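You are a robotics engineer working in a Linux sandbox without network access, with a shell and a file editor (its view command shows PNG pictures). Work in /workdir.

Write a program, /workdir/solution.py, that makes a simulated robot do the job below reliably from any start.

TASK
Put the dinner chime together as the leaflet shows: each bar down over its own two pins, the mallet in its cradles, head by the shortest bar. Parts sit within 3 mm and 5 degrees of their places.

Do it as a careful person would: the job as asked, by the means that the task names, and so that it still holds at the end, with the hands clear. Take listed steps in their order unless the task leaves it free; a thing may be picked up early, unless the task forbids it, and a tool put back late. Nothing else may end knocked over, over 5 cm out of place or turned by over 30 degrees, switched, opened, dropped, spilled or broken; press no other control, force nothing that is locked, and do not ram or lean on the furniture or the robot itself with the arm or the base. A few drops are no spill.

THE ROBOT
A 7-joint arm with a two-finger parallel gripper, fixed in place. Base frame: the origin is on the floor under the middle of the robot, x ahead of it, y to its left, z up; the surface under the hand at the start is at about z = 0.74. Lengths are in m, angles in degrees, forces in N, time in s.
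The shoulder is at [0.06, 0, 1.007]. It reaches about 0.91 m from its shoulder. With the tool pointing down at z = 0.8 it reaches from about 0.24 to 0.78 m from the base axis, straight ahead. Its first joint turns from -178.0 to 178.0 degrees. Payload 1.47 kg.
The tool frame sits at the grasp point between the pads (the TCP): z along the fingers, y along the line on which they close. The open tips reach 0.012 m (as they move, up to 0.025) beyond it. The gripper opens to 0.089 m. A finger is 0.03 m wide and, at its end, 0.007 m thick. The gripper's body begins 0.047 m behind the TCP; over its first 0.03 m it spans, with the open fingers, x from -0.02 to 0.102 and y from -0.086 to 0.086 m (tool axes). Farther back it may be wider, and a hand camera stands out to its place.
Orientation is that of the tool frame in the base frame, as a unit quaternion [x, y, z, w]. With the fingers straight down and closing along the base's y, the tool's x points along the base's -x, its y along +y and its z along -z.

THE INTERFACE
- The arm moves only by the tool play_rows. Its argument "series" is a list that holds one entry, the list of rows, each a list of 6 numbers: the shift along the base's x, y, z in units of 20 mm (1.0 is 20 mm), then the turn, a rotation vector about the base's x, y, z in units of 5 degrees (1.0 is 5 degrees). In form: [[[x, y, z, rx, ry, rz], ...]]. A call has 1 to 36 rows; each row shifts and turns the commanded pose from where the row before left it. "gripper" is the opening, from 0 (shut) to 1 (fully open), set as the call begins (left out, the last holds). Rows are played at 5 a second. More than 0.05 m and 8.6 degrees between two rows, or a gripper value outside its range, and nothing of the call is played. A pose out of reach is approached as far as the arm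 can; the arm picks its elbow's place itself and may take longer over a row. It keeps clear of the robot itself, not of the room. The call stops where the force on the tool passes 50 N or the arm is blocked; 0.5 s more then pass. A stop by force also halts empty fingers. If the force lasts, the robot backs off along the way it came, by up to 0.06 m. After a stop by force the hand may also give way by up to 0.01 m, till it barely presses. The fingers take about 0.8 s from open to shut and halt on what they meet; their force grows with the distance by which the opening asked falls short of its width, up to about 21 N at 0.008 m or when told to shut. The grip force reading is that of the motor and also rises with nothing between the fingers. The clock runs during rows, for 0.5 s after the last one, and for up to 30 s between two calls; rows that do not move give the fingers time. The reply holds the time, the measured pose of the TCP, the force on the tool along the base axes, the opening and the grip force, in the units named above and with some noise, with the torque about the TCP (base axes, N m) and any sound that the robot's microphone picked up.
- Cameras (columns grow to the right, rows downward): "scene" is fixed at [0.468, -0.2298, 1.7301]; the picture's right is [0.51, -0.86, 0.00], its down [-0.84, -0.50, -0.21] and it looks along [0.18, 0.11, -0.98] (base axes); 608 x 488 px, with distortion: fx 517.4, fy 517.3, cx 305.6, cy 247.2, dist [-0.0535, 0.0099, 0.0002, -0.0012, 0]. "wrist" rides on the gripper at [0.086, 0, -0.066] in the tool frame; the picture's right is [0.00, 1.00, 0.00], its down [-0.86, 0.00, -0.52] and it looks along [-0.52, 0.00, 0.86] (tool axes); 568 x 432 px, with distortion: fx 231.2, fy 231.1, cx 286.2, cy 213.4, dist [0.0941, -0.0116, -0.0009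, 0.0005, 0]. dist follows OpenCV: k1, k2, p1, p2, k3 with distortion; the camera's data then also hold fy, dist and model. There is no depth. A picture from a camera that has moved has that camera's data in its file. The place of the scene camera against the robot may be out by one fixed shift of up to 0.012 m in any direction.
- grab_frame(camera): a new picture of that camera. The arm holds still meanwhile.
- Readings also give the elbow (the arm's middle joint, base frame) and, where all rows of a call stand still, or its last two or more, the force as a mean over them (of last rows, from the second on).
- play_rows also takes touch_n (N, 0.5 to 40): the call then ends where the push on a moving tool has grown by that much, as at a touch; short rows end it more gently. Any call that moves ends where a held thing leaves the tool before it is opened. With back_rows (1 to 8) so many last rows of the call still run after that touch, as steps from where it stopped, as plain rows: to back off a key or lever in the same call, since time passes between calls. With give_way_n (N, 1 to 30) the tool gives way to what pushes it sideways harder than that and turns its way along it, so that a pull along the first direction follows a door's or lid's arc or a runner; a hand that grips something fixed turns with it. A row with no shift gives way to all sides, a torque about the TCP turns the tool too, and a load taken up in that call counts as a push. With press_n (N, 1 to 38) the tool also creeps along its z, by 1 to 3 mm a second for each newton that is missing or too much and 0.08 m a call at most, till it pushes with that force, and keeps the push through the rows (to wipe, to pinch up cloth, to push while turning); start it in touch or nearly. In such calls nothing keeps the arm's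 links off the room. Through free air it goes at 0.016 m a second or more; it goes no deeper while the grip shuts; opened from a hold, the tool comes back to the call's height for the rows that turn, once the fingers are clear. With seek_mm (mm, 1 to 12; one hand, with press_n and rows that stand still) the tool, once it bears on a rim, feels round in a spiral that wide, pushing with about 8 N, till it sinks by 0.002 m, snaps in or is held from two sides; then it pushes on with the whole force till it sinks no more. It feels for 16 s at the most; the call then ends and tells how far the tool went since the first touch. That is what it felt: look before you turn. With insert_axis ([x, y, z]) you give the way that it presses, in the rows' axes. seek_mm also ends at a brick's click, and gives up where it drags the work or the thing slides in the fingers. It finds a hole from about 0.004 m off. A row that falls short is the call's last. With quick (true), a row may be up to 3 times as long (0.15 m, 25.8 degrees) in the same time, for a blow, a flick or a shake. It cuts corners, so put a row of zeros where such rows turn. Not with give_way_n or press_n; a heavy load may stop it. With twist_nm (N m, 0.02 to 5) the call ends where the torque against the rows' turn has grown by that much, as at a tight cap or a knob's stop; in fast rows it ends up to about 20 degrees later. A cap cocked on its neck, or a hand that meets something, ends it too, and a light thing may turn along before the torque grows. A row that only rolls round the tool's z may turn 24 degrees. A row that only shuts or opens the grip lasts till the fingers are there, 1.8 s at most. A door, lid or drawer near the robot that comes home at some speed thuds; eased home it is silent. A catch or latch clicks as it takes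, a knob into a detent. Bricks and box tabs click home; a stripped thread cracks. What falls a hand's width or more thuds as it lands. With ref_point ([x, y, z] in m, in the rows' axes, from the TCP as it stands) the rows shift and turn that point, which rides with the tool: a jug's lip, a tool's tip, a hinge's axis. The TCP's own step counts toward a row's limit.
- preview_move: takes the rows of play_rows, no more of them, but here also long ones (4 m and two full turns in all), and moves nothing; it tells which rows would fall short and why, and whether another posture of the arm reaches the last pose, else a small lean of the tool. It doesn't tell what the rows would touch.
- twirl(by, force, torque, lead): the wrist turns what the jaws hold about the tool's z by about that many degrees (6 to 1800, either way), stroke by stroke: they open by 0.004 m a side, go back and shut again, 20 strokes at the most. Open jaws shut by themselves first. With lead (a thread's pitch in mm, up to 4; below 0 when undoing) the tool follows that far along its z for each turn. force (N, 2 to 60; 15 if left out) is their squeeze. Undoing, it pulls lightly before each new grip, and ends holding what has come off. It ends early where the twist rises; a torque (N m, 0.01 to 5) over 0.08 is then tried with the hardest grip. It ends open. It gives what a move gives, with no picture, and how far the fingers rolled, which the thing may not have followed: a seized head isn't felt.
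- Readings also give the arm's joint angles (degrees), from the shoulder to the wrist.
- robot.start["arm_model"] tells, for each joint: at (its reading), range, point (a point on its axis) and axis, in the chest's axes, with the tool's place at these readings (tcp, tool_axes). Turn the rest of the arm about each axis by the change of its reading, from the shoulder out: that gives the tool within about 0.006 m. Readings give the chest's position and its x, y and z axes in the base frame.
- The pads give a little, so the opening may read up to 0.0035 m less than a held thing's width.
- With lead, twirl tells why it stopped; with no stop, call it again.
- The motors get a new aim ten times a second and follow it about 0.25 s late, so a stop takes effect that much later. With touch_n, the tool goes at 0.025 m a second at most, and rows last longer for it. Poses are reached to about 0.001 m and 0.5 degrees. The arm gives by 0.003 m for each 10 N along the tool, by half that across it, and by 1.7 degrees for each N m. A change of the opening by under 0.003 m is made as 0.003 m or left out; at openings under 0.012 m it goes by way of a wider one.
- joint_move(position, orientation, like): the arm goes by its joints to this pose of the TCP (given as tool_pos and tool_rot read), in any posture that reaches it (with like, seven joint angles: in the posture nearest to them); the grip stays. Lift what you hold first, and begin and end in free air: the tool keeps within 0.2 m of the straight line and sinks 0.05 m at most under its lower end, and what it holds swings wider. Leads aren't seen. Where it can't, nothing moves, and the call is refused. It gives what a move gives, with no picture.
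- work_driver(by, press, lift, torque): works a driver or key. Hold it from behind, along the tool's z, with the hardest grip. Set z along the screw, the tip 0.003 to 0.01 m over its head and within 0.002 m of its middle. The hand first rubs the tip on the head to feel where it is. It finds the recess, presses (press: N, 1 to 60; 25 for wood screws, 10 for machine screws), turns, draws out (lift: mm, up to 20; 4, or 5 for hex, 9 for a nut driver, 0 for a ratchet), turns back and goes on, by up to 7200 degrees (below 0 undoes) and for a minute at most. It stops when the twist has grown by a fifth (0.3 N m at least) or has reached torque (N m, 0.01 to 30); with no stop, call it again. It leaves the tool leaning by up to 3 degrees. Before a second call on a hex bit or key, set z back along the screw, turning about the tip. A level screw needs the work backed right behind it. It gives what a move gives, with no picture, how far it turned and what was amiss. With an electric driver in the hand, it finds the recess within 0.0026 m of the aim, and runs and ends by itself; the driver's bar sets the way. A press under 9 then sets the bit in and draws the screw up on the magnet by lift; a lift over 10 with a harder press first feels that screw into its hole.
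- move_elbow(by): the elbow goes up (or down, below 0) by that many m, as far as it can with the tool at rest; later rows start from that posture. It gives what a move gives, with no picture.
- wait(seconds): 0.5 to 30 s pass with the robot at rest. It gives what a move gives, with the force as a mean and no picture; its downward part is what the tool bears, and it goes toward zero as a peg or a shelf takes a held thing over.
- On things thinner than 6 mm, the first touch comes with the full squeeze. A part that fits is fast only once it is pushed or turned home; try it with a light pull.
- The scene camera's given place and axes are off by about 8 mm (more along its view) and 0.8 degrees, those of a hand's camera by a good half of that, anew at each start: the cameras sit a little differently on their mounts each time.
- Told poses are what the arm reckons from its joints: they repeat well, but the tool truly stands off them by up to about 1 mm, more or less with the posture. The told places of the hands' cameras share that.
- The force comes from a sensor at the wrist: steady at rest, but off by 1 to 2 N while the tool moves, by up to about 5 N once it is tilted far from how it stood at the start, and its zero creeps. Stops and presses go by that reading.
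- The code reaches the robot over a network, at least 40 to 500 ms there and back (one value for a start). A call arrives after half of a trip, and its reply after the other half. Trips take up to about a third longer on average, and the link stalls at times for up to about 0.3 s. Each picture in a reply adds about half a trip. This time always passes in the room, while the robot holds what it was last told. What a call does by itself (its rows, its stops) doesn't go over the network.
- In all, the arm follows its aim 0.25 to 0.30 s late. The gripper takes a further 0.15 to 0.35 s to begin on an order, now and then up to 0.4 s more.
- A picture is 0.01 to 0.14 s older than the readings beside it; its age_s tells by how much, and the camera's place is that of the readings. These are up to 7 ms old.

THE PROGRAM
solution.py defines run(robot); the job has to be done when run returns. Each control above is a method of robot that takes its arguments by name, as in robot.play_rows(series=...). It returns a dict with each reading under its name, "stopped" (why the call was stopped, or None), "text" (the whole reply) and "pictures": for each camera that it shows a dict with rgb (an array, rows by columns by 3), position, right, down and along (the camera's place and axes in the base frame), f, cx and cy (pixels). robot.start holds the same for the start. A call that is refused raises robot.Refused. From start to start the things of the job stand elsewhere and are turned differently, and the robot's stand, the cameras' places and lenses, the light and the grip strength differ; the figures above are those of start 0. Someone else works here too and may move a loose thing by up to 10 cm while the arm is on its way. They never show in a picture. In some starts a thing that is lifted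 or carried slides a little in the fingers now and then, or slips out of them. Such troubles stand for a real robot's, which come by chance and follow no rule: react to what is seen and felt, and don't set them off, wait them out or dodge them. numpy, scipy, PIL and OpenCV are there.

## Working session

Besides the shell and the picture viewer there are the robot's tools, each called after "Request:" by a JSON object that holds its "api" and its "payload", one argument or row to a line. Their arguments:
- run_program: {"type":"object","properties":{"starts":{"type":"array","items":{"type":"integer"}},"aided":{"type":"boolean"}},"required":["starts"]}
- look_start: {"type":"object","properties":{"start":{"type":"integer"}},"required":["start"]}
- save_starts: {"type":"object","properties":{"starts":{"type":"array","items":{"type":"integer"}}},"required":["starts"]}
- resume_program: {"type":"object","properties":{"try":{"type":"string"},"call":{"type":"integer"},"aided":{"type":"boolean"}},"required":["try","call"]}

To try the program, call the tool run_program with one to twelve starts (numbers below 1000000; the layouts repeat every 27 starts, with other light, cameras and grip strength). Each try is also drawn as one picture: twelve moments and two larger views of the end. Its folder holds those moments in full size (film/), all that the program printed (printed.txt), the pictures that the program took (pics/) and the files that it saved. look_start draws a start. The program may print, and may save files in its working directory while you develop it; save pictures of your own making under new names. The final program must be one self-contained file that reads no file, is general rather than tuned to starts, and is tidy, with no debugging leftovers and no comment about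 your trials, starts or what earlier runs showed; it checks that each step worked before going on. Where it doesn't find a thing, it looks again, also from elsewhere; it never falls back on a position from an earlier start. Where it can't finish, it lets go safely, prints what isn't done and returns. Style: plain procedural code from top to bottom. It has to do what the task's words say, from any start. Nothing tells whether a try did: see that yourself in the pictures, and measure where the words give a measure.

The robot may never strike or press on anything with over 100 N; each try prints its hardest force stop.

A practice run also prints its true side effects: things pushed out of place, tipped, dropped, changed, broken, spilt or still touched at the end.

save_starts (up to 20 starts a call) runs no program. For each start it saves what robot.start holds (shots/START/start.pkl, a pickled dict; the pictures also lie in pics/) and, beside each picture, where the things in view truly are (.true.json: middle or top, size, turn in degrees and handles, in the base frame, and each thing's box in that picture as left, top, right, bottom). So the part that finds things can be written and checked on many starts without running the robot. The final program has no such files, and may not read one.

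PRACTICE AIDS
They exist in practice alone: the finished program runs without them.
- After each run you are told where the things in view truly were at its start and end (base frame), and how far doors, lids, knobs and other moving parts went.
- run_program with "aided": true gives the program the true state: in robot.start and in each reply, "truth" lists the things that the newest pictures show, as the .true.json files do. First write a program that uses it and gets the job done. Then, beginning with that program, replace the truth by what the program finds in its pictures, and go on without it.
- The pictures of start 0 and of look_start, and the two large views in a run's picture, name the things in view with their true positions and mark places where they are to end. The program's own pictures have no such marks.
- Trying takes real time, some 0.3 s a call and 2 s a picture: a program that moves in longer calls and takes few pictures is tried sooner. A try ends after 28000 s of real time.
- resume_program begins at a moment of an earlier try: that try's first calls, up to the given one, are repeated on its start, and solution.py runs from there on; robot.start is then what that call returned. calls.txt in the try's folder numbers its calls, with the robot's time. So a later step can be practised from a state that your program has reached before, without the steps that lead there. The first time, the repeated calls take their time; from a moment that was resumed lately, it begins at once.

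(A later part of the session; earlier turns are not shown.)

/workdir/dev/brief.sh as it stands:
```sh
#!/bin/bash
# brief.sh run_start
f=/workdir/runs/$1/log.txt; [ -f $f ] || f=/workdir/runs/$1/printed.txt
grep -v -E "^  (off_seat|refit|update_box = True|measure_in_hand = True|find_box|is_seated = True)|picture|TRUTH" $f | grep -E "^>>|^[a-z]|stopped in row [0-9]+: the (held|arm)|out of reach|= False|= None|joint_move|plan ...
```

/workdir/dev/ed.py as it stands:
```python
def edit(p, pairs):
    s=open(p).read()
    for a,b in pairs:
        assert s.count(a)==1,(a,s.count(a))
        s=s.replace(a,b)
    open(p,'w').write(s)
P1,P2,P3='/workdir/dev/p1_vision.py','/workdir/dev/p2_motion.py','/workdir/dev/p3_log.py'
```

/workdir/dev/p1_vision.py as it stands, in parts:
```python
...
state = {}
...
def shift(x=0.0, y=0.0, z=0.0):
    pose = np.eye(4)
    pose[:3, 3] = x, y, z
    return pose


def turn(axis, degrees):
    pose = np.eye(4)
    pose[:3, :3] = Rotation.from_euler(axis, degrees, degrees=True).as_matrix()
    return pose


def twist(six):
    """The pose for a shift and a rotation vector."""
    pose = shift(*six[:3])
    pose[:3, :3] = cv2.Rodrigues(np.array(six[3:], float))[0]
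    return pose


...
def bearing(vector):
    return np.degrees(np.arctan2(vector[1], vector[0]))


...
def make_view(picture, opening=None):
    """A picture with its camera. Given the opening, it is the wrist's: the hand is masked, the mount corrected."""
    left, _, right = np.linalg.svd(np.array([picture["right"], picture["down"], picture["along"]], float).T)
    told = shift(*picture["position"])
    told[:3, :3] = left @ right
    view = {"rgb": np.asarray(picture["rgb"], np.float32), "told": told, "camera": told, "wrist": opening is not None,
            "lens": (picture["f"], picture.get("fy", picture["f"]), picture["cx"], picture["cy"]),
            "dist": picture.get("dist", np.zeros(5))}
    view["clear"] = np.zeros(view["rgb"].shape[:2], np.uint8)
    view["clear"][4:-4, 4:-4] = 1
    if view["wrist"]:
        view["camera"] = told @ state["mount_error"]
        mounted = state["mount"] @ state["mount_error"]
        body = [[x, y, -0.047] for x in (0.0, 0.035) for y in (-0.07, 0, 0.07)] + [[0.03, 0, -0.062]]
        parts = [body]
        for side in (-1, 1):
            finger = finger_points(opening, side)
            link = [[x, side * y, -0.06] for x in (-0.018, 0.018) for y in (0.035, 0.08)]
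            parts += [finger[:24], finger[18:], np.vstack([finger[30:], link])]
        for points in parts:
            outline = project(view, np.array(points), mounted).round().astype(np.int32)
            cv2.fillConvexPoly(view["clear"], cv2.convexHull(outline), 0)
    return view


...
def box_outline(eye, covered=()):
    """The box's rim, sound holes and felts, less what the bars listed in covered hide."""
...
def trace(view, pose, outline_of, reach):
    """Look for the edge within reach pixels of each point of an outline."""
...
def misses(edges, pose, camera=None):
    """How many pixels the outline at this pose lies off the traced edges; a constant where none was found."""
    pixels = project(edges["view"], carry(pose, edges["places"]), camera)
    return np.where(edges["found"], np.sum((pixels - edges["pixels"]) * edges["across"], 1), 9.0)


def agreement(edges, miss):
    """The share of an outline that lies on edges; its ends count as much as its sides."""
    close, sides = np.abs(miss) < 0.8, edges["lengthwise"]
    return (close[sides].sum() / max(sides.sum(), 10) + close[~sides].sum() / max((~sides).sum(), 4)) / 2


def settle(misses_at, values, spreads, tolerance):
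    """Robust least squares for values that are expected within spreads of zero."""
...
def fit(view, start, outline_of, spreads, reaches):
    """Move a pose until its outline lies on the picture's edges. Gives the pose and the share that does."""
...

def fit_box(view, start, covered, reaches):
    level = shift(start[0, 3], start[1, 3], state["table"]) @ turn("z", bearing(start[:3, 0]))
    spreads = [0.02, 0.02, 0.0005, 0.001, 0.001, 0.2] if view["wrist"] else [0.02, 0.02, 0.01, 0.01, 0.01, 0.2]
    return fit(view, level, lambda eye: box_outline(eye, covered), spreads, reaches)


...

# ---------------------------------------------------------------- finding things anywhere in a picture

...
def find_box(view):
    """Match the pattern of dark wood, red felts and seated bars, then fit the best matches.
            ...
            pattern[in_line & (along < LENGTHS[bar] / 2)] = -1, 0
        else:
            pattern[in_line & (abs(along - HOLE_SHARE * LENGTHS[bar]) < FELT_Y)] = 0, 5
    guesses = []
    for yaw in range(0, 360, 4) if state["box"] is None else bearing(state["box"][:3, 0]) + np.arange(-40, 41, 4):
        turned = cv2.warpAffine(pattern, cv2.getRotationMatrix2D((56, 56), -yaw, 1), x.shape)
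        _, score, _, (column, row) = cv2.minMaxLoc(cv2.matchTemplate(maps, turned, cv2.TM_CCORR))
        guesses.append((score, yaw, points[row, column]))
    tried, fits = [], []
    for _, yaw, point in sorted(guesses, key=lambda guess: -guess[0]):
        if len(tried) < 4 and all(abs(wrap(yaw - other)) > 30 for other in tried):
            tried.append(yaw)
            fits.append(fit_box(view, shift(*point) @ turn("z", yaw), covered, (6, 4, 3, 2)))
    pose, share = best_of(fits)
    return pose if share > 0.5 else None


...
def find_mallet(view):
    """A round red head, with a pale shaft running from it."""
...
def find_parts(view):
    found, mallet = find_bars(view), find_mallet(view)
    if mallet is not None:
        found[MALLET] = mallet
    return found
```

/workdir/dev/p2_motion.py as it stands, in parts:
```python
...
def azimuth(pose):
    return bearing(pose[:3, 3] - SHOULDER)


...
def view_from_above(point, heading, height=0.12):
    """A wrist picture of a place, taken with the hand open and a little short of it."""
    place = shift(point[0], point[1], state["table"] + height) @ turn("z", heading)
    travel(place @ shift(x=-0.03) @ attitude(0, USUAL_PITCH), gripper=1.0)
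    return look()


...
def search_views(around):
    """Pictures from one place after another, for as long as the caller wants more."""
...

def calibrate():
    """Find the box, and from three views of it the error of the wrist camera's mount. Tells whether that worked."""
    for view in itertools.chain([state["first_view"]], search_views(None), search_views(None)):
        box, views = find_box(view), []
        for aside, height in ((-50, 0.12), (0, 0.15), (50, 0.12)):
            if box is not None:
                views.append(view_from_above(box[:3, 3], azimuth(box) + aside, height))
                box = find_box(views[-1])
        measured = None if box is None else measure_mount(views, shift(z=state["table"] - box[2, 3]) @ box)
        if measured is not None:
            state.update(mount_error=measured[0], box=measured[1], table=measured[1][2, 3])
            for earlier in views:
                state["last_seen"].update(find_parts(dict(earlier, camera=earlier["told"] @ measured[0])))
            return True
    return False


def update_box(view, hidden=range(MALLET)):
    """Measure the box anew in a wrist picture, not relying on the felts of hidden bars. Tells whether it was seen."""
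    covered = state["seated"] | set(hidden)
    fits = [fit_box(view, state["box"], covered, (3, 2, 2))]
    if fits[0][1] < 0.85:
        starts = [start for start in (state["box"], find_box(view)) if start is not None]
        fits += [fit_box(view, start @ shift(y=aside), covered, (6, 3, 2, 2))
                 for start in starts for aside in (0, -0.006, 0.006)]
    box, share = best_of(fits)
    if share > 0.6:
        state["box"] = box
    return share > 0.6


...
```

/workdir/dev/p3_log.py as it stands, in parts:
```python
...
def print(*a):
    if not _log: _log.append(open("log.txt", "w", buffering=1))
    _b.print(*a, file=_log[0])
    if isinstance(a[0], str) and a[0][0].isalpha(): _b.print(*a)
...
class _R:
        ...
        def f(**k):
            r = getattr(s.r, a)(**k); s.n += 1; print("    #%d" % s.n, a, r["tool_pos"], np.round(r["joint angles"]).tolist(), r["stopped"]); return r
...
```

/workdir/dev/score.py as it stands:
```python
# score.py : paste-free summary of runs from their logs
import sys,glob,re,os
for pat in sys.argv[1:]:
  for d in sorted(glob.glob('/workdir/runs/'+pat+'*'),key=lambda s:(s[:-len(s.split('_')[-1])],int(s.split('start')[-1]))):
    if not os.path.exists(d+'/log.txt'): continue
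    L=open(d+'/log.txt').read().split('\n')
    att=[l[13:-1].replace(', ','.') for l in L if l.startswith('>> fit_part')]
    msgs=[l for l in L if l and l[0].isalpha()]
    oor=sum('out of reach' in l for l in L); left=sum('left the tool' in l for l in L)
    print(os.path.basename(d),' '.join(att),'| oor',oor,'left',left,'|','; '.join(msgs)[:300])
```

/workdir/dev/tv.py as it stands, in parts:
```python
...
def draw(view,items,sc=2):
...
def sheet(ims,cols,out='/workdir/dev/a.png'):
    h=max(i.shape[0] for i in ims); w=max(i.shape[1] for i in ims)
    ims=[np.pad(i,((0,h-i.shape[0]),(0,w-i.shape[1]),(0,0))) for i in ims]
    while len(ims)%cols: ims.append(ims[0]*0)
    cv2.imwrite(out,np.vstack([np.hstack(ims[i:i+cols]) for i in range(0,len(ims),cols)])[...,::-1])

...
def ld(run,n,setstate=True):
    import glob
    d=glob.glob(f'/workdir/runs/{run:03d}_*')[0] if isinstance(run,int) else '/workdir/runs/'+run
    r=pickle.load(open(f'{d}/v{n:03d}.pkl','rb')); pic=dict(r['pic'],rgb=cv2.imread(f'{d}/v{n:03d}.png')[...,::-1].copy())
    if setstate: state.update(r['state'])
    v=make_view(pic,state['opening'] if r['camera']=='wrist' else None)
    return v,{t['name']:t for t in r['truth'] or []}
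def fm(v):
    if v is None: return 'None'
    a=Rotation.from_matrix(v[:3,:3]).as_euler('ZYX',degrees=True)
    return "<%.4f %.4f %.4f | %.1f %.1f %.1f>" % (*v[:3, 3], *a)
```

View /workdir/dev/a.png

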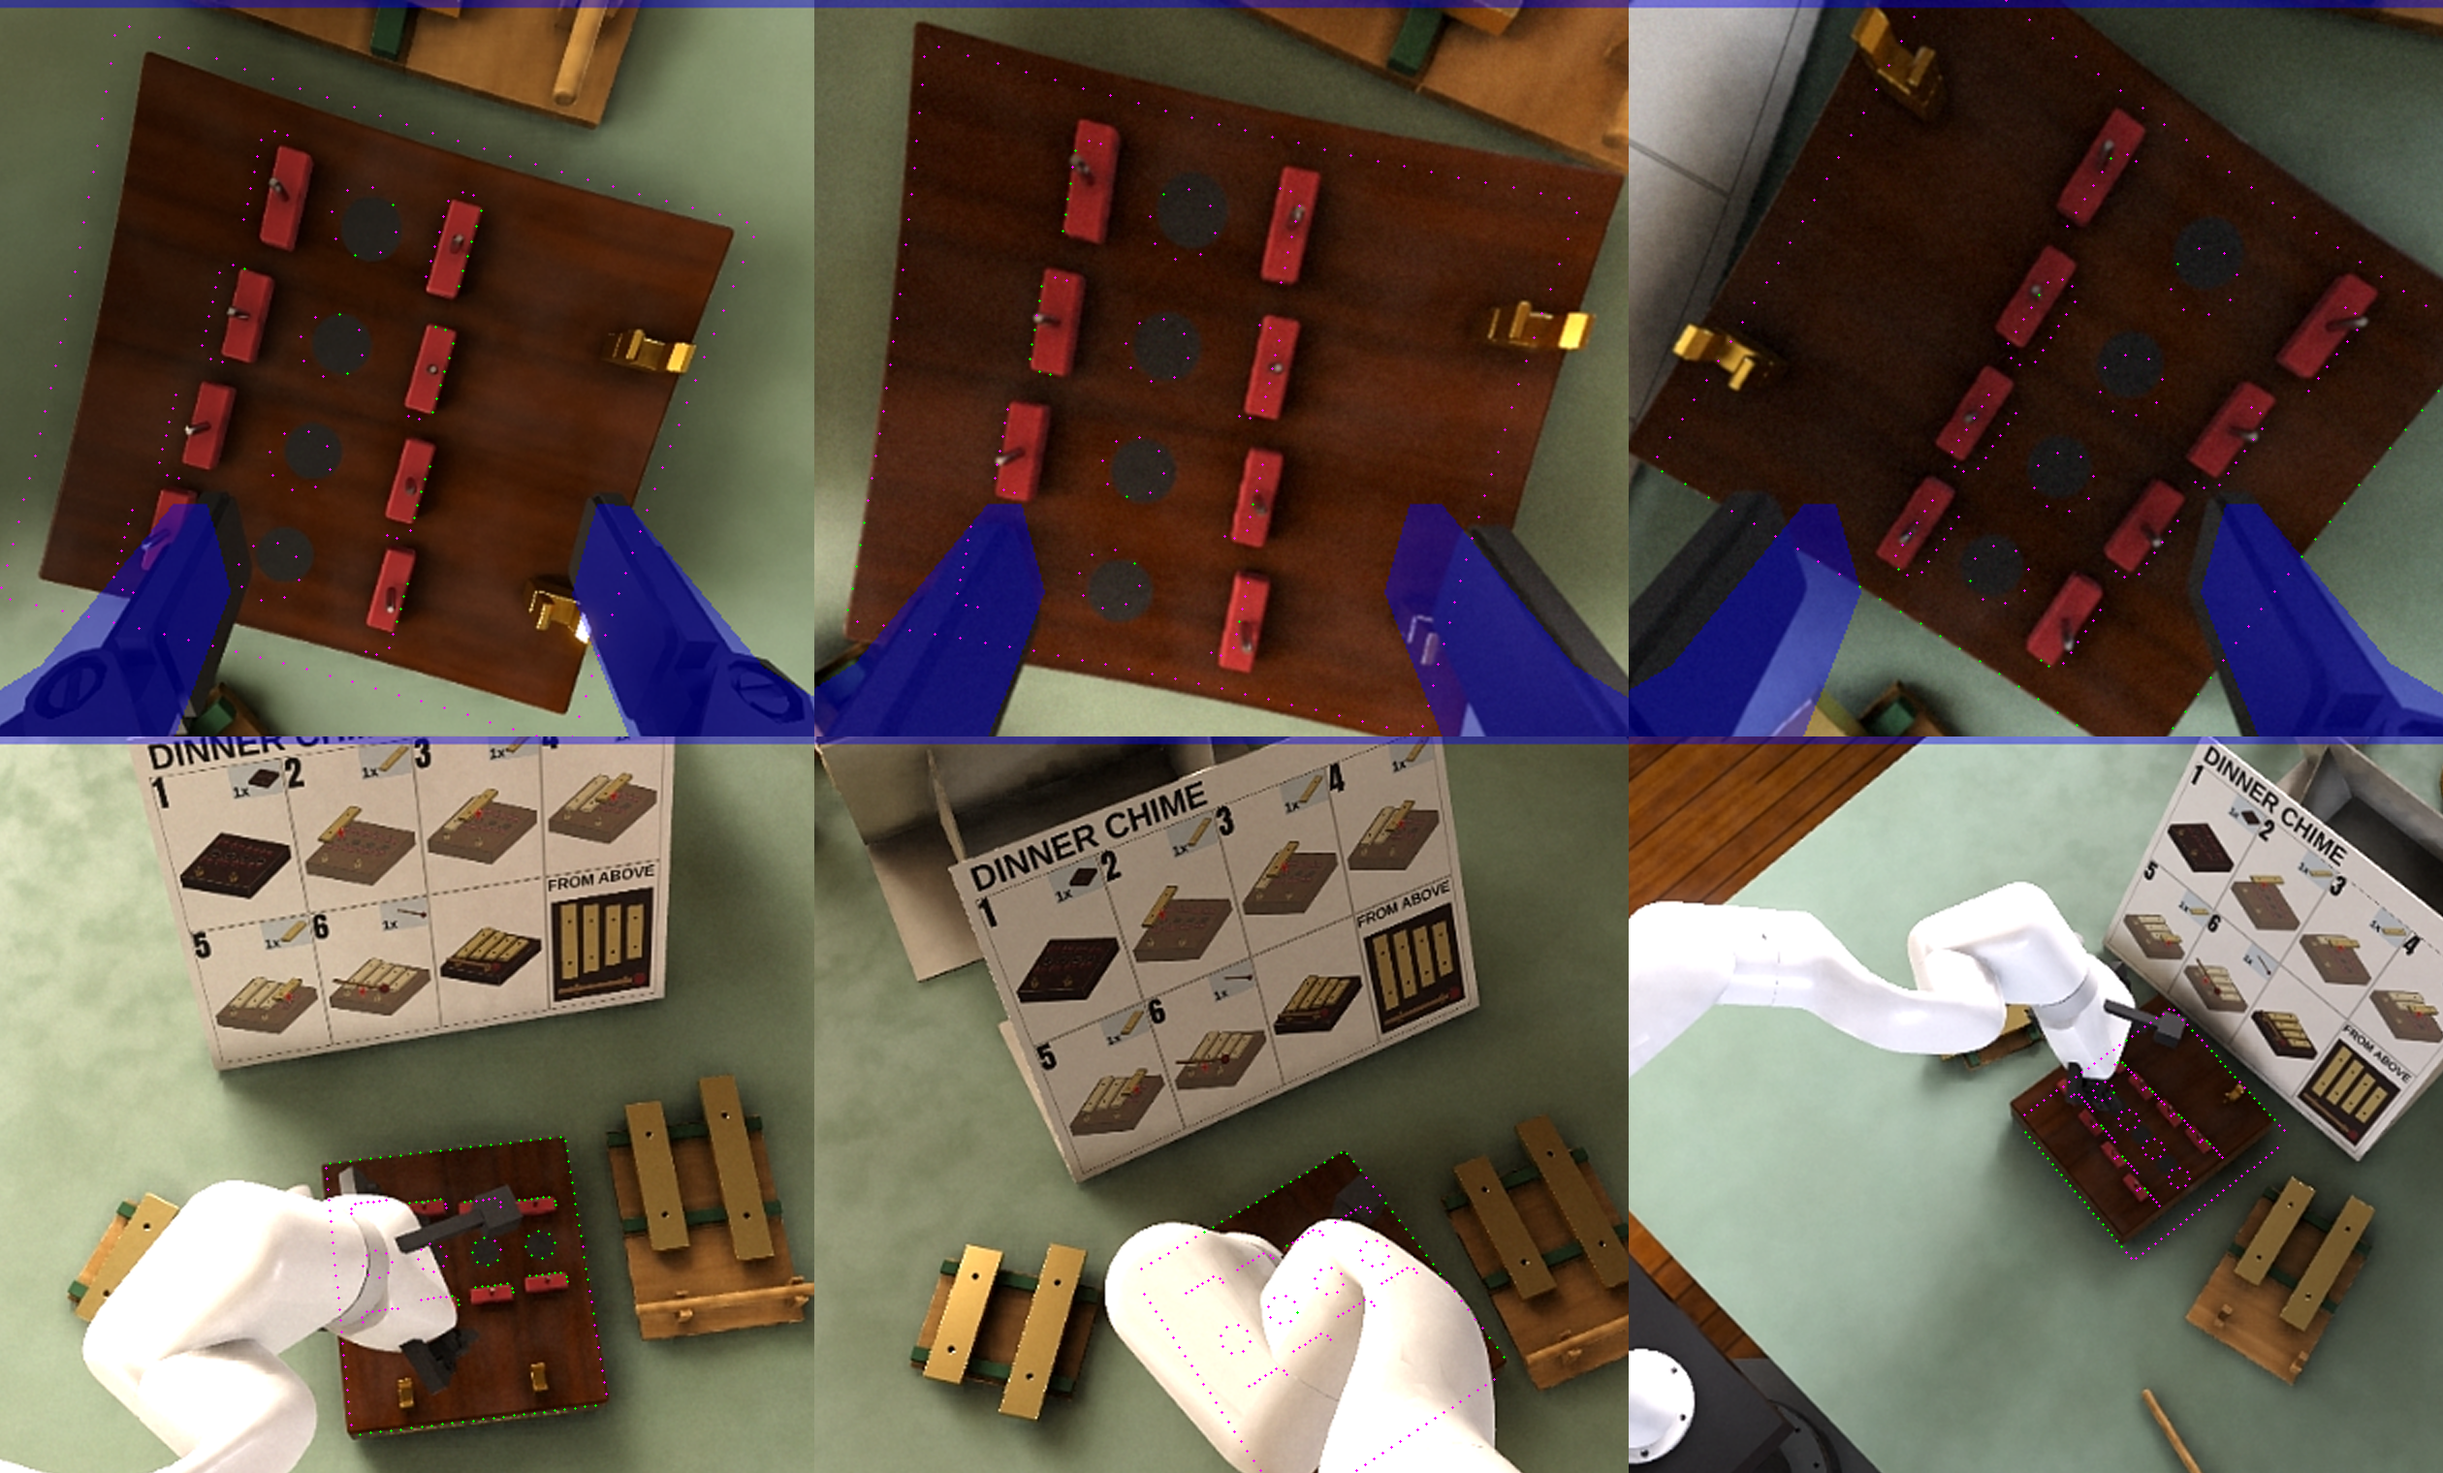

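```bash
cd /workdir && python3 - <<'E'
exec(open('dev/ed.py').read())
s=open(P1).read()
a=s.index("def fit_box"); b=s.index("# ---------------------------------------------------------------- finding things")
s=s[:a]+'''def levelled(box):
    return shift(box[0, 3], box[1, 3], state["table"]) @ turn("z", bearing(box[:3, 0]))


def fit_box(view, start, covered, reaches):
    """Fit the box standing on the table; for a camera whose place is not well known, it may float and lean."""
    height, lean = (0.0005, 0.001) if view["exact"] else (0.015, 0.012)
    spreads = [0.02, 0.02, height, lean, lean, 0.2]
    return fit(view, levelled(start), lambda eye: box_outline(eye, covered), spreads, reaches)


def measure_mount(views, boxes):
    """From the box as found in views from several sides: the wrist camera's mounting error, and the box's pose."""
    def all_misses(values):
        box, wobbles = levelled(boxes[-1]) @ twist(values[6:12]), values[12:].reshape(-1, 6)
        return [misses(edges, box, edges["view"]["told"] @ twist(values[:6]) @ twist(wobble))
                for edges, wobble in zip(traced, wobbles)]

    traced = [trace(view, box, box_outline, 2) for view, box in zip(views, boxes)]
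    spreads = np.array([0.008] * 3 + [0.010] * 3 + [0.02, 0.02, 0.001, 1e-4, 1e-4, 0.2]
                       + ([0.0004] * 3 + [0.0005] * 3) * len(views))
    values = np.zeros(len(spreads))
    for tolerance in (10, 3, 1, 0.5):
        values = settle(lambda trial: np.concatenate(all_misses(trial)), values, spreads, tolerance)
    if min(map(agreement, traced, all_misses(values))) < 0.55 or np.abs(values / spreads).max() > 5:
        return None
    return twist(values[:6]), levelled(boxes[-1]) @ twist(values[6:12])


'''+s[b:]
open(P1,'w').write(s)
edit(P1,[
('''            "dist": picture.get("dist", np.zeros(5))}
''','''            "dist": picture.get("dist", np.zeros(5)), "exact": opening is not None and state["box"] is not None}
'''),
('''    tried, fits = [], []
''','''    reaches = (20, 12, 6, 4, 3, 2) if view["wrist"] and not view["exact"] else (6, 4, 3, 2)
    tried, fits = [], []
'''),
("covered, (6, 4, 3, 2)))","covered, reaches))"),
])
s=open(P2).read()
a=s.index("def calibrate"); b=s.index("def update_box")
s=s[:a]+'''def calibrate():
    """Find the box, and from three views of it the error of the wrist camera's mount. Tells whether that worked."""
    for view in itertools.chain([state["first_view"]], search_views(None), search_views(None)):
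        box, views, boxes = find_box(view), [], []
        for aside, height in ((-50, 0.12), (0, 0.15), (50, 0.12)):
            if box is not None:
                views.append(view_from_above(box[:3, 3], azimuth(box) + aside, height))
                box = find_box(views[-1])
                boxes.append(box)
        measured = None if box is None else measure_mount(views, boxes)
        if measured is not None:
            state.update(mount_error=measured[0], box=measured[1], table=measured[1][2, 3])
            for earlier in views:
                state["last_seen"].update(find_parts(dict(earlier, camera=earlier["told"] @ measured[0])))
            return True
    return False


'''+s[b:]
open(P2,'w').write(s)
E
cat > dev/t14.py <<'E'
exec(open('/workdir/dev/tv.py').read())
import glob
for run in sys.argv[1:]:
  run=run.split('/')[-1]
  ns=sorted(int(f[-7:-4]) for f in glob.glob(f'/workdir/runs/{run}/v*.pkl'))
  vs=[];bs=[];ss=[]
  for n in ns:
    v,T=ld(run,n)
    if state['box'] is not None: break
    if not v['wrist']: continue
    b=find_box(v)
    ss.append('None' if b is None else '%.2f'%fit_box(v,b,(),(3,2))[1] if 0 else '%.2f'%(lambda e:agreement(e,misses(e,b)))(trace(v,b,box_outline,2)))
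    if b is not None: vs.append(v); bs.append(b); t=T.get('dinner chime box')
    if len(vs)==3: break
  old=state['mount_error']
  v,_=ld(run,ns[-1]); old=state['mount_error']
  state['table']=0.74
  m=measure_mount(vs,bs)
  print(run,ss,'old',fm(old),'new',m and fm(m[0]),m and fm(m[1]),t['centre'],t['yaw'])
E
python3 dev/t14.py runs/008_* runs/007_start{0,23,12}
```

```text
008_start1 ['0.97', '0.98', '0.97'] old <-0.0010 0.0004 -0.0033 | 0.0 -0.1 -0.2> new <-0.0011 0.0005 -0.0041 | 0.0 -0.0 -0.2> <0.6015 -0.1944 0.7399 | -92.9 -0.0 -0.0> [0.602, -0.194, 0.772] -93.0
008_start10 ['None', '0.97', '0.96', '0.98'] old <0.0015 0.0041 0.0033 | 0.1 0.3 -0.2> new <0.0013 0.0046 0.0040 | 0.1 0.4 -0.1> <0.5872 -0.1822 0.7401 | -93.6 -0.0 -0.0> [0.587, -0.182, 0.772] -94.0
008_start11 ['0.93', '0.94', 'None', '0.96'] old <0.0000 0.0000 0.0000 | 0.0 0.0 0.0> new <0.0070 0.0058 0.0086 | 0.1 -0.1 0.1> <0.6992 -0.1710 0.7401 | 82.3 0.0 -0.0> [0.698, -0.171, 0.772] 83.0
008_start13 ['0.93', '0.96', '0.88'] old <0.0023 0.0004 0.0013 | 0.0 -0.2 0.2> new <0.0028 0.0003 0.0016 | 0.0 -0.3 0.1> <0.6042 -0.2284 0.7400 | -0.4 -0.0 -0.0> [0.604, -0.229, 0.772] 0.0
008_start2 ['0.98', '0.97', '0.94'] old <0.0073 -0.0005 -0.0049 | -0.1 0.4 -0.2> new <0.0072 -0.0000 -0.0060 | -0.0 0.4 -0.1> <0.7663 -0.2173 0.7399 | -88.9 -0.0 -0.0> [0.767, -0.217, 0.772] -88.0
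008_start3 ['0.95', '0.97', '0.98'] old <0.0004 0.0005 -0.0056 | 0.1 0.2 0.4> new <0.0008 0.0012 -0.0070 | 0.1 0.1 0.6> <0.5917 -0.2000 0.7399 | -79.3 0.0 -0.0> [0.592, -0.201, 0.772] -79.0
008_start4 ['0.98', '0.97', '0.63'] old <0.0000 0.0000 0.0000 | 0.0 0.0 0.0> new <-0.0016 0.0050 -0.0125 | -0.2 -0.3 0.0> <0.6008 -0.1825 0.7398 | -85.2 -0.0 -0.0> [0.603, -0.185, 0.772] -85.0
008_start5 ['0.98', '0.99', '0.98'] old <0.0004 0.0018 -0.0017 | -0.0 -0.3 0.1> new <0.0010 0.0016 -0.0021 | -0.0 -0.4 0.1> <0.4982 -0.1727 0.7400 | 176.7 0.0 0.0> [0.497, -0.173, 0.772] 177.0
008_start6 ['0.94', '0.95', '0.95'] old <0.0060 -0.0060 0.0012 | -0.0 -0.0 -0.1> new <0.0060 -0.0061 0.0016 | -0.0 -0.0 -0.1> <0.5967 -0.3399 0.7400 | -96.7 -0.0 -0.0> [0.597, -0.34, 0.772] -97.0
008_start7 ['0.94', '0.95', '0.97'] old <-0.0031 0.0017 0.0013 | -0.0 -0.4 0.1> new <-0.0030 0.0013 0.0015 | -0.1 -0.5 0.0> <0.6567 -0.1310 0.7400 | -86.1 0.0 -0.0> [0.656, -0.131, 0.772] -86.0
008_start8 ['0.94', 'None', '0.95', 'None', 'None', '0.78'] old <0.0000 0.0000 0.0000 | 0.0 0.0 0.0> new <-0.0034 -0.0002 0.0112 | 0.1 -0.4 -0.0> <0.5639 -0.1715 0.7402 | -81.1 -0.0 -0.0> [0.564, -0.171, 0.772] -81.0
008_start9 ['0.97', '0.98', '0.97'] old <-0.0044 0.0008 0.0026 | 0.1 0.6 0.1> new <-0.0044 0.0015 0.0032 | 0.0 0.6 0.4> <0.6576 -0.2365 0.7400 | -92.7 -0.0 -0.0> [0.657, -0.237, 0.772] -92.0
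007_start0 ['0.97', '0.97', '0.97'] old <0.0016 0.0014 -0.0032 | -0.0 -0.1 -0.0> new <0.0017 0.0015 -0.0039 | -0.0 -0.1 -0.0> <0.6374 -0.1780 0.7399 | -91.4 -0.0 -0.0> [0.637, -0.178, 0.772] -91.0
007_start23 ['0.97', '0.98', '0.99'] old <0.0017 -0.0037 -0.0004 | -0.1 0.1 0.2> new <0.0019 -0.0031 -0.0005 | -0.1 0.1 0.4> <0.5604 -0.2145 0.7400 | -91.2 0.0 -0.0> [0.56, -0.214, 0.772] -91.0
007_start12 ['0.92', '0.93', '0.92'] old <0.0033 0.0026 0.0031 | 0.0 0.5 0.5> new <0.0037 0.0032 0.0037 | 0.0 0.4 0.7> <0.5695 -0.3324 0.7401 | 90.2 0.0 0.0> [0.569, -0.333, 0.772] 90.0
```

```bash
cd /workdir && python3 dev/score.py 008_; awk '/>> fit_part \(4, 0\)/{c=1} />> fit_part \(4, 1\)/{c=0} c' runs/008_start3/log.txt | sed -E "s/ J \[[^]]*\]//" | cut -c1-190 | head -30; head -22 runs/008_start10/log.txt | tail -15 | cut -c1-150
```

```text
008_start1 0.0 1.0 2.0 3.0 4.0 | oor 0 left 0 | the dinner chime is together
008_start2 0.0 0.1 1.0 1.1 2.0 3.0 4.0 4.1 4.2 | oor 0 left 4 | the longest bar slipped out of the fingers; the mallet slipped out of the fingers; the dinner chime is together
008_start3 0.0 1.0 2.0 3.0 4.0 4.1 | oor 0 left 0 | the fingers did not get down round the mallet; the dinner chime is together
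008_start4  | oor 0 left 0 | the box is not to be found; not done: longest bar, long bar, short bar, shortest bar, mallet
008_start5 0.0 1.0 2.0 2.1 3.0 4.0 | oor 0 left 1 | the short bar slipped out of the fingers; the dinner chime is together
008_start6 0.0 0.1 1.0 2.0 2.1 2.2 2.3 3.0 4.0 | oor 0 left 4 | the short bar slipped out of the fingers; the dinner chime is together
008_start7 0.0 1.0 2.0 3.0 4.0 | oor 0 left 0 | the dinner chime is together
008_start8  | oor 0 left 0 | the box is not to be found; not done: longest bar, long bar, short bar, shortest bar, mallet
008_start9 0.0 1.0 2.0 3.0 4.0 | oor 0 left 0 | the dinner chime is together
008_start10 0.0 1.0 2.0 3.0 4.0 | oor 0 left 0 | the dinner chime is together
008_start11  | oor 0 left 0 | the box is not to be found; not done: longest bar, long bar, short bar, shortest bar, mallet
008_start13 0.0 1.0 2.0 3.0 4.0 4.1 | oor 0 left 1 | the dinner chime is together
>> fit_part (4, 0)
    #102 t156 rows23 {'gripper': 1.0} <0.5355 -0.4378 0.8596 | -113.2 25.1 0.1> F [0.36, 0.14, -0.29] op 0.0883 
    #103 picture wrist
  find_parts = {4:<0.5231 -0.4643 0.7483 | -112.1 -9.4 -0.0>}  (0.3s)
  off_seat = (0.2546, 0.0593)  (0.0s)
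>> pick (4, <0.5231 -0.4643 0.7483 | -112.1 -9.4 -0.0>, 0)
  plan_grip = (<0.5264 -0.4562 0.7686 | -112.1 34.4 -0.0>, 0.0303, <-0.0040 -0.0000 0.0218 | 0.0 25.0 0.0>)  (0.1s)
    #104 t158 rows6 {'gripper': 0.34} <0.5259 -0.4567 0.8517 | -112.3 34.3 -0.2> F [0.31, 0.31, -0.1] op 0.0304 
    #105 t160 rows9 {'touch_n': 4.0, 'gripper': 0.34} <0.5267 -0.4561 0.8190 | -112.3 34.3 -0.2> F [0.45, 0.31, 0.05] op 0.0304 
    #106 picture wrist
  refit = <0.5233 -0.4647 0.7490 | -112.4 -9.3 0.0>  (0.0s)
  plan_grip = (<0.5267 -0.4567 0.7686 | -112.4 34.3 0.0>, 0.0303, <-0.0037 -0.0000 0.0212 | 0.0 25.0 0.0>)  (0.0s)
    #107 t163 rows7 {'touch_n': 4.0, 'gripper': 0.34} <0.5269 -0.4558 0.7979 | -112.3 34.6 0.2> F [0.38, 0.3, -0.29] op 0.0304 
    #108 picture wrist
  refit = <0.5233 -0.4646 0.7494 | -112.3 -9.0 -0.0>  (0.0s)
    #109 t165 rows8 {'touch_n': 4.0} <0.5279 -0.4565 0.7748 | -112.3 34.2 -0.1> F [0.2, 1.0, 0.3] op 0.0304 ["stopped in row 7: the force on the tool changed by as much as was asked; the com
    #110 t166 rows6 {'touch_n': 4.0} <0.5278 -0.4566 0.7748 | -112.3 34.3 0.1> F [0.4, 0.7, 0.3] op 0.0304 ["stopped in row 3: the force on the tool changed by as much as was asked; the comm
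    #111 picture wrist
  refit = <0.5227 -0.4642 0.7496 | -111.8 -8.8 -0.1>  (0.0s)
the fingers did not get down round the mallet
  pick = False  (0.3s)
  fit_part = False  (0.7s)
      TRUTH leaflet ([0.876, -0.307, 0.873], -102.0, 0)
  find_box = None  (1.0s)
    #1 picture scene
  find_box = None  (0.9s)
    #2 t8 rows27 {'gripper': 1.0} <0.5964 -0.3827 0.9110 | -35.6 25.1 0.0> F [0.21, 0.0, -0.37] op 0.0888 J [-49, 25, 15, 104, -12, 27, 8] 
    #3 picture wrist
  find_box = None  (0.8s)
    #4 t13 rows11 {'gripper': 1.0} <0.5901 -0.1425 0.9104 | -15.0 25.1 -0.2> F [-0.18, 0.12, -0.15] op 0.0888 J [-40, 6, 25, 130, -7, 19, 5] 
    #5 picture wrist
      TRUTH left bar rest ([0.631, 0.073, 0.746], -58.0, 0)
  find_box = <0.5930 -0.1806 0.7431 | -93.6 0.1 -0.0>  (0.8s)
    #6 t17 rows11 {'gripper': 1.0} <0.5829 -0.1525 0.8600 | -68.8 25.0 0.3> F [0.22, 0.15, -0.53] op 0.0888 J [-23, 16, 13, 121, -42, 37, 90] 
    #7 picture wrist
  find_box = <0.5916 -0.1861 0.7436 | -93.6 0.0 0.2>  (0.6s)
    #8 t21 rows11 {'gripper': 1.0} <0.5627 -0.1759 0.8902 | -19.3 24.8 -0.3> F [-0.19, -0.24, -0.16] op 0.0888 J [-44, 6, 24, 134, -8, 16, 6] 
```

```bash
cd /workdir && for s in 6 13; do dev/brief.sh 008_start$s 150 | grep -v -E "joint_move|plan_grip|set_in \(" ; done
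```

```text
>> fit_part (0, 0)
>> pick (0, <0.6239 -0.5975 0.7583 | 162.7 1.2 0.1>, 0)
    #17 t36 rows6 {} <0.6186 -0.5957 0.8027 | -17.4 35.4 0.0> F [-0.1, -0.22, -0.46] op 0.0 J [-66, 73, 36, 50, -17, 34, -34] ['stopped in row 6: the 
  pick = False  (0.2s)
  fit_part = False  (1.2s)
>> fit_part (0, 1)
>> pick (0, <0.6245 -0.5978 0.7578 | 164.2 0.9 -0.1>, 1)
>> fit_part (1, 0)
>> pick (1, <0.4984 -0.1429 0.7562 | 171.3 0.0 0.8>, 0)
>> fit_part (2, 0)
>> pick (2, <0.6447 -0.5309 0.7586 | 162.7 2.4 -0.5>, 0)
    #77 t139 rows6 {} <0.6406 -0.5301 0.8044 | -17.7 26.4 0.5> F [0.05, -0.4, -0.46] op 0.0211 J [-44, 62, -1, 57, 20, 39, -40] ['stopped in row 6: th
  pick = False  (0.2s)
>> put_back (2)
  put_back = None  (0.0s)
  fit_part = False  (0.7s)
>> fit_part (2, 1)
>> pick (2, <0.6424 -0.5433 0.7580 | 172.2 1.4 0.4>, 1)
    #95 t170 rows6 {} <0.6260 -0.5414 0.8034 | -8.0 26.1 -0.0> F [0.22, -0.73, 0.13] op 0.0 J [-49, 64, 3, 53, 20, 44, -52] ['stopped in row 5: the he
  pick = False  (0.2s)
  fit_part = False  (0.6s)
>> fit_part (2, 2)
>> pick (2, <0.6411 -0.5427 0.7582 | 168.9 1.2 0.0>, 2)
    #111 t196 rows6 {} <0.6430 -0.5431 0.8538 | -11.1 27.2 -0.0> F [0.2, -0.9, -0.5] op 0.0 J [-47, 63, 2, 47, 19, 49, -45] ['stopped in row 5: the he
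the short bar slipped out of the fingers
  set_in = False  (0.0s)
  fit_part = False  (0.8s)
>> fit_part (2, 3)
>> pick (2, <0.6407 -0.5452 0.7580 | 165.8 1.2 -0.1>, 3)
>> fit_part (3, 0)
>> pick (3, <0.5095 -0.0739 0.7558 | -8.7 0.0 -1.1>, 0)
>> fit_part (4, 0)
>> pick (4, <0.3584 -0.5533 0.7493 | 97.3 -3.6 0.1>, 0)
  is_seated = False  (0.0s)
the dinner chime is together
>> fit_part (0, 0)
>> pick (0, <0.6747 -0.4778 0.7582 | 178.0 1.1 -0.5>, 0)
>> fit_part (1, 0)
>> pick (1, <0.5879 -0.0490 0.7591 | -159.3 1.7 0.1>, 0)
>> fit_part (2, 0)
>> pick (2, <0.6778 -0.4081 0.7583 | 178.1 0.9 0.1>, 0)
>> fit_part (3, 0)
>> pick (3, <0.5624 0.0164 0.7571 | -159.3 2.5 -0.2>, 0)
>> fit_part (4, 0)
>> pick (4, <0.5574 -0.4584 0.7633 | -92.0 0.6 -0.0>, 0)
    #131 t212 rows6 {} <0.5579 -0.4415 0.8083 | -92.2 25.0 -0.2> F [-0.19, 0.08, -0.15] op 0.0 J [-24, 41, -16, 93, -18, 35, 71] ['stopped in row 5: t
  pick = False  (0.2s)
  fit_part = False  (0.6s)
>> fit_part (4, 1)
>> pick (4, <0.5584 -0.4591 0.7445 | -92.5 -13.2 -0.1>, 1)
  is_seated = False  (0.0s)
the dinner chime is together
```

```bash
cd /workdir && grep -h -A3 ">> fit_part (4" runs/008_start{2,5,9,10,13}/log.txt | grep -c . ; for s in 2 3 5 9 10 13; do echo $s; grep -B3 ">> pick (4" runs/008_start$s/log.txt | grep -E "picture|pick" | cut -c1-100 | paste - - ; done; cat > dev/t12.py <<'E'
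exec(open('/workdir/dev/tv.py').read())
ims=[]
for run,n in (('008_start3',103),('008_start3',108),('007_start5',346)):
    v,T=ld(run,n); p=find_mallet(v); print(fm(p),T['chime mallet']['centre'])
    t=shift(*p[:2,3],0.763)@turn('z',bearing(p[:3,0]))
    q,s=fit(v,t,mallet_outline,[.005,.005,1e-3,1e-4,1e-3,.05],(6,3,2)); print(fm(q),s)
    ims.append(draw(v,[(p,mallet_outline)],3)[100:1296,680:1030]); ims.append(draw(v,[(q,mallet_outline)],3)[100:1296,680:1030])
sheet(ims,6)
E
python3 dev/t12.py
```

```text
39
2
    #136 picture wrist	>> pick (4, <0.5676 -0.4604 0.7621 | -98.8 -0.3 0.0>, 0)
    #151 picture wrist	>> pick (4, <0.5688 -0.4535 0.7619 | -99.2 -0.5 0.0>, 1)
    #165 picture wrist	>> pick (4, <0.5686 -0.4515 0.7620 | -99.5 -0.2 0.0>, 2)
3
    #103 picture wrist	>> pick (4, <0.5231 -0.4643 0.7483 | -112.1 -9.4 -0.0>, 0)
    #116 picture wrist	>> pick (4, <0.5236 -0.4634 0.7616 | -112.1 0.1 0.0>, 1)
5
    #130 picture wrist	>> pick (4, <0.5813 -0.4637 0.7625 | -82.0 0.1 0.0>, 0)
9
    #103 picture wrist	>> pick (4, <0.4209 -0.4883 0.7508 | -84.5 -8.6 -0.1>, 0)
10
    #109 picture wrist	>> pick (4, <0.4927 -0.4857 0.7640 | -66.6 -0.7 0.0>, 0)
13
    #122 picture wrist	>> pick (4, <0.5574 -0.4584 0.7633 | -92.0 0.6 -0.0>, 0)
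    #136 picture wrist	>> pick (4, <0.5584 -0.4591 0.7445 | -92.5 -13.2 -0.1>, 1)
<0.5231 -0.4643 0.7483 | -112.1 -9.4 -0.0> [0.523, -0.465, 0.763]
<0.5235 -0.4633 0.7616 | -112.1 -0.0 0.0> 0.953125
<0.5234 -0.4636 0.7599 | -112.1 -1.5 -0.0> [0.523, -0.465, 0.763]
<0.5234 -0.4634 0.7623 | -112.1 0.0 0.0> 0.9423076923076923
<0.5825 -0.4644 0.7490 | -81.6 -9.2 -0.1> [0.582, -0.464, 0.763]
<0.5823 -0.4633 0.7623 | -81.5 -0.0 -0.0> 1.0
```

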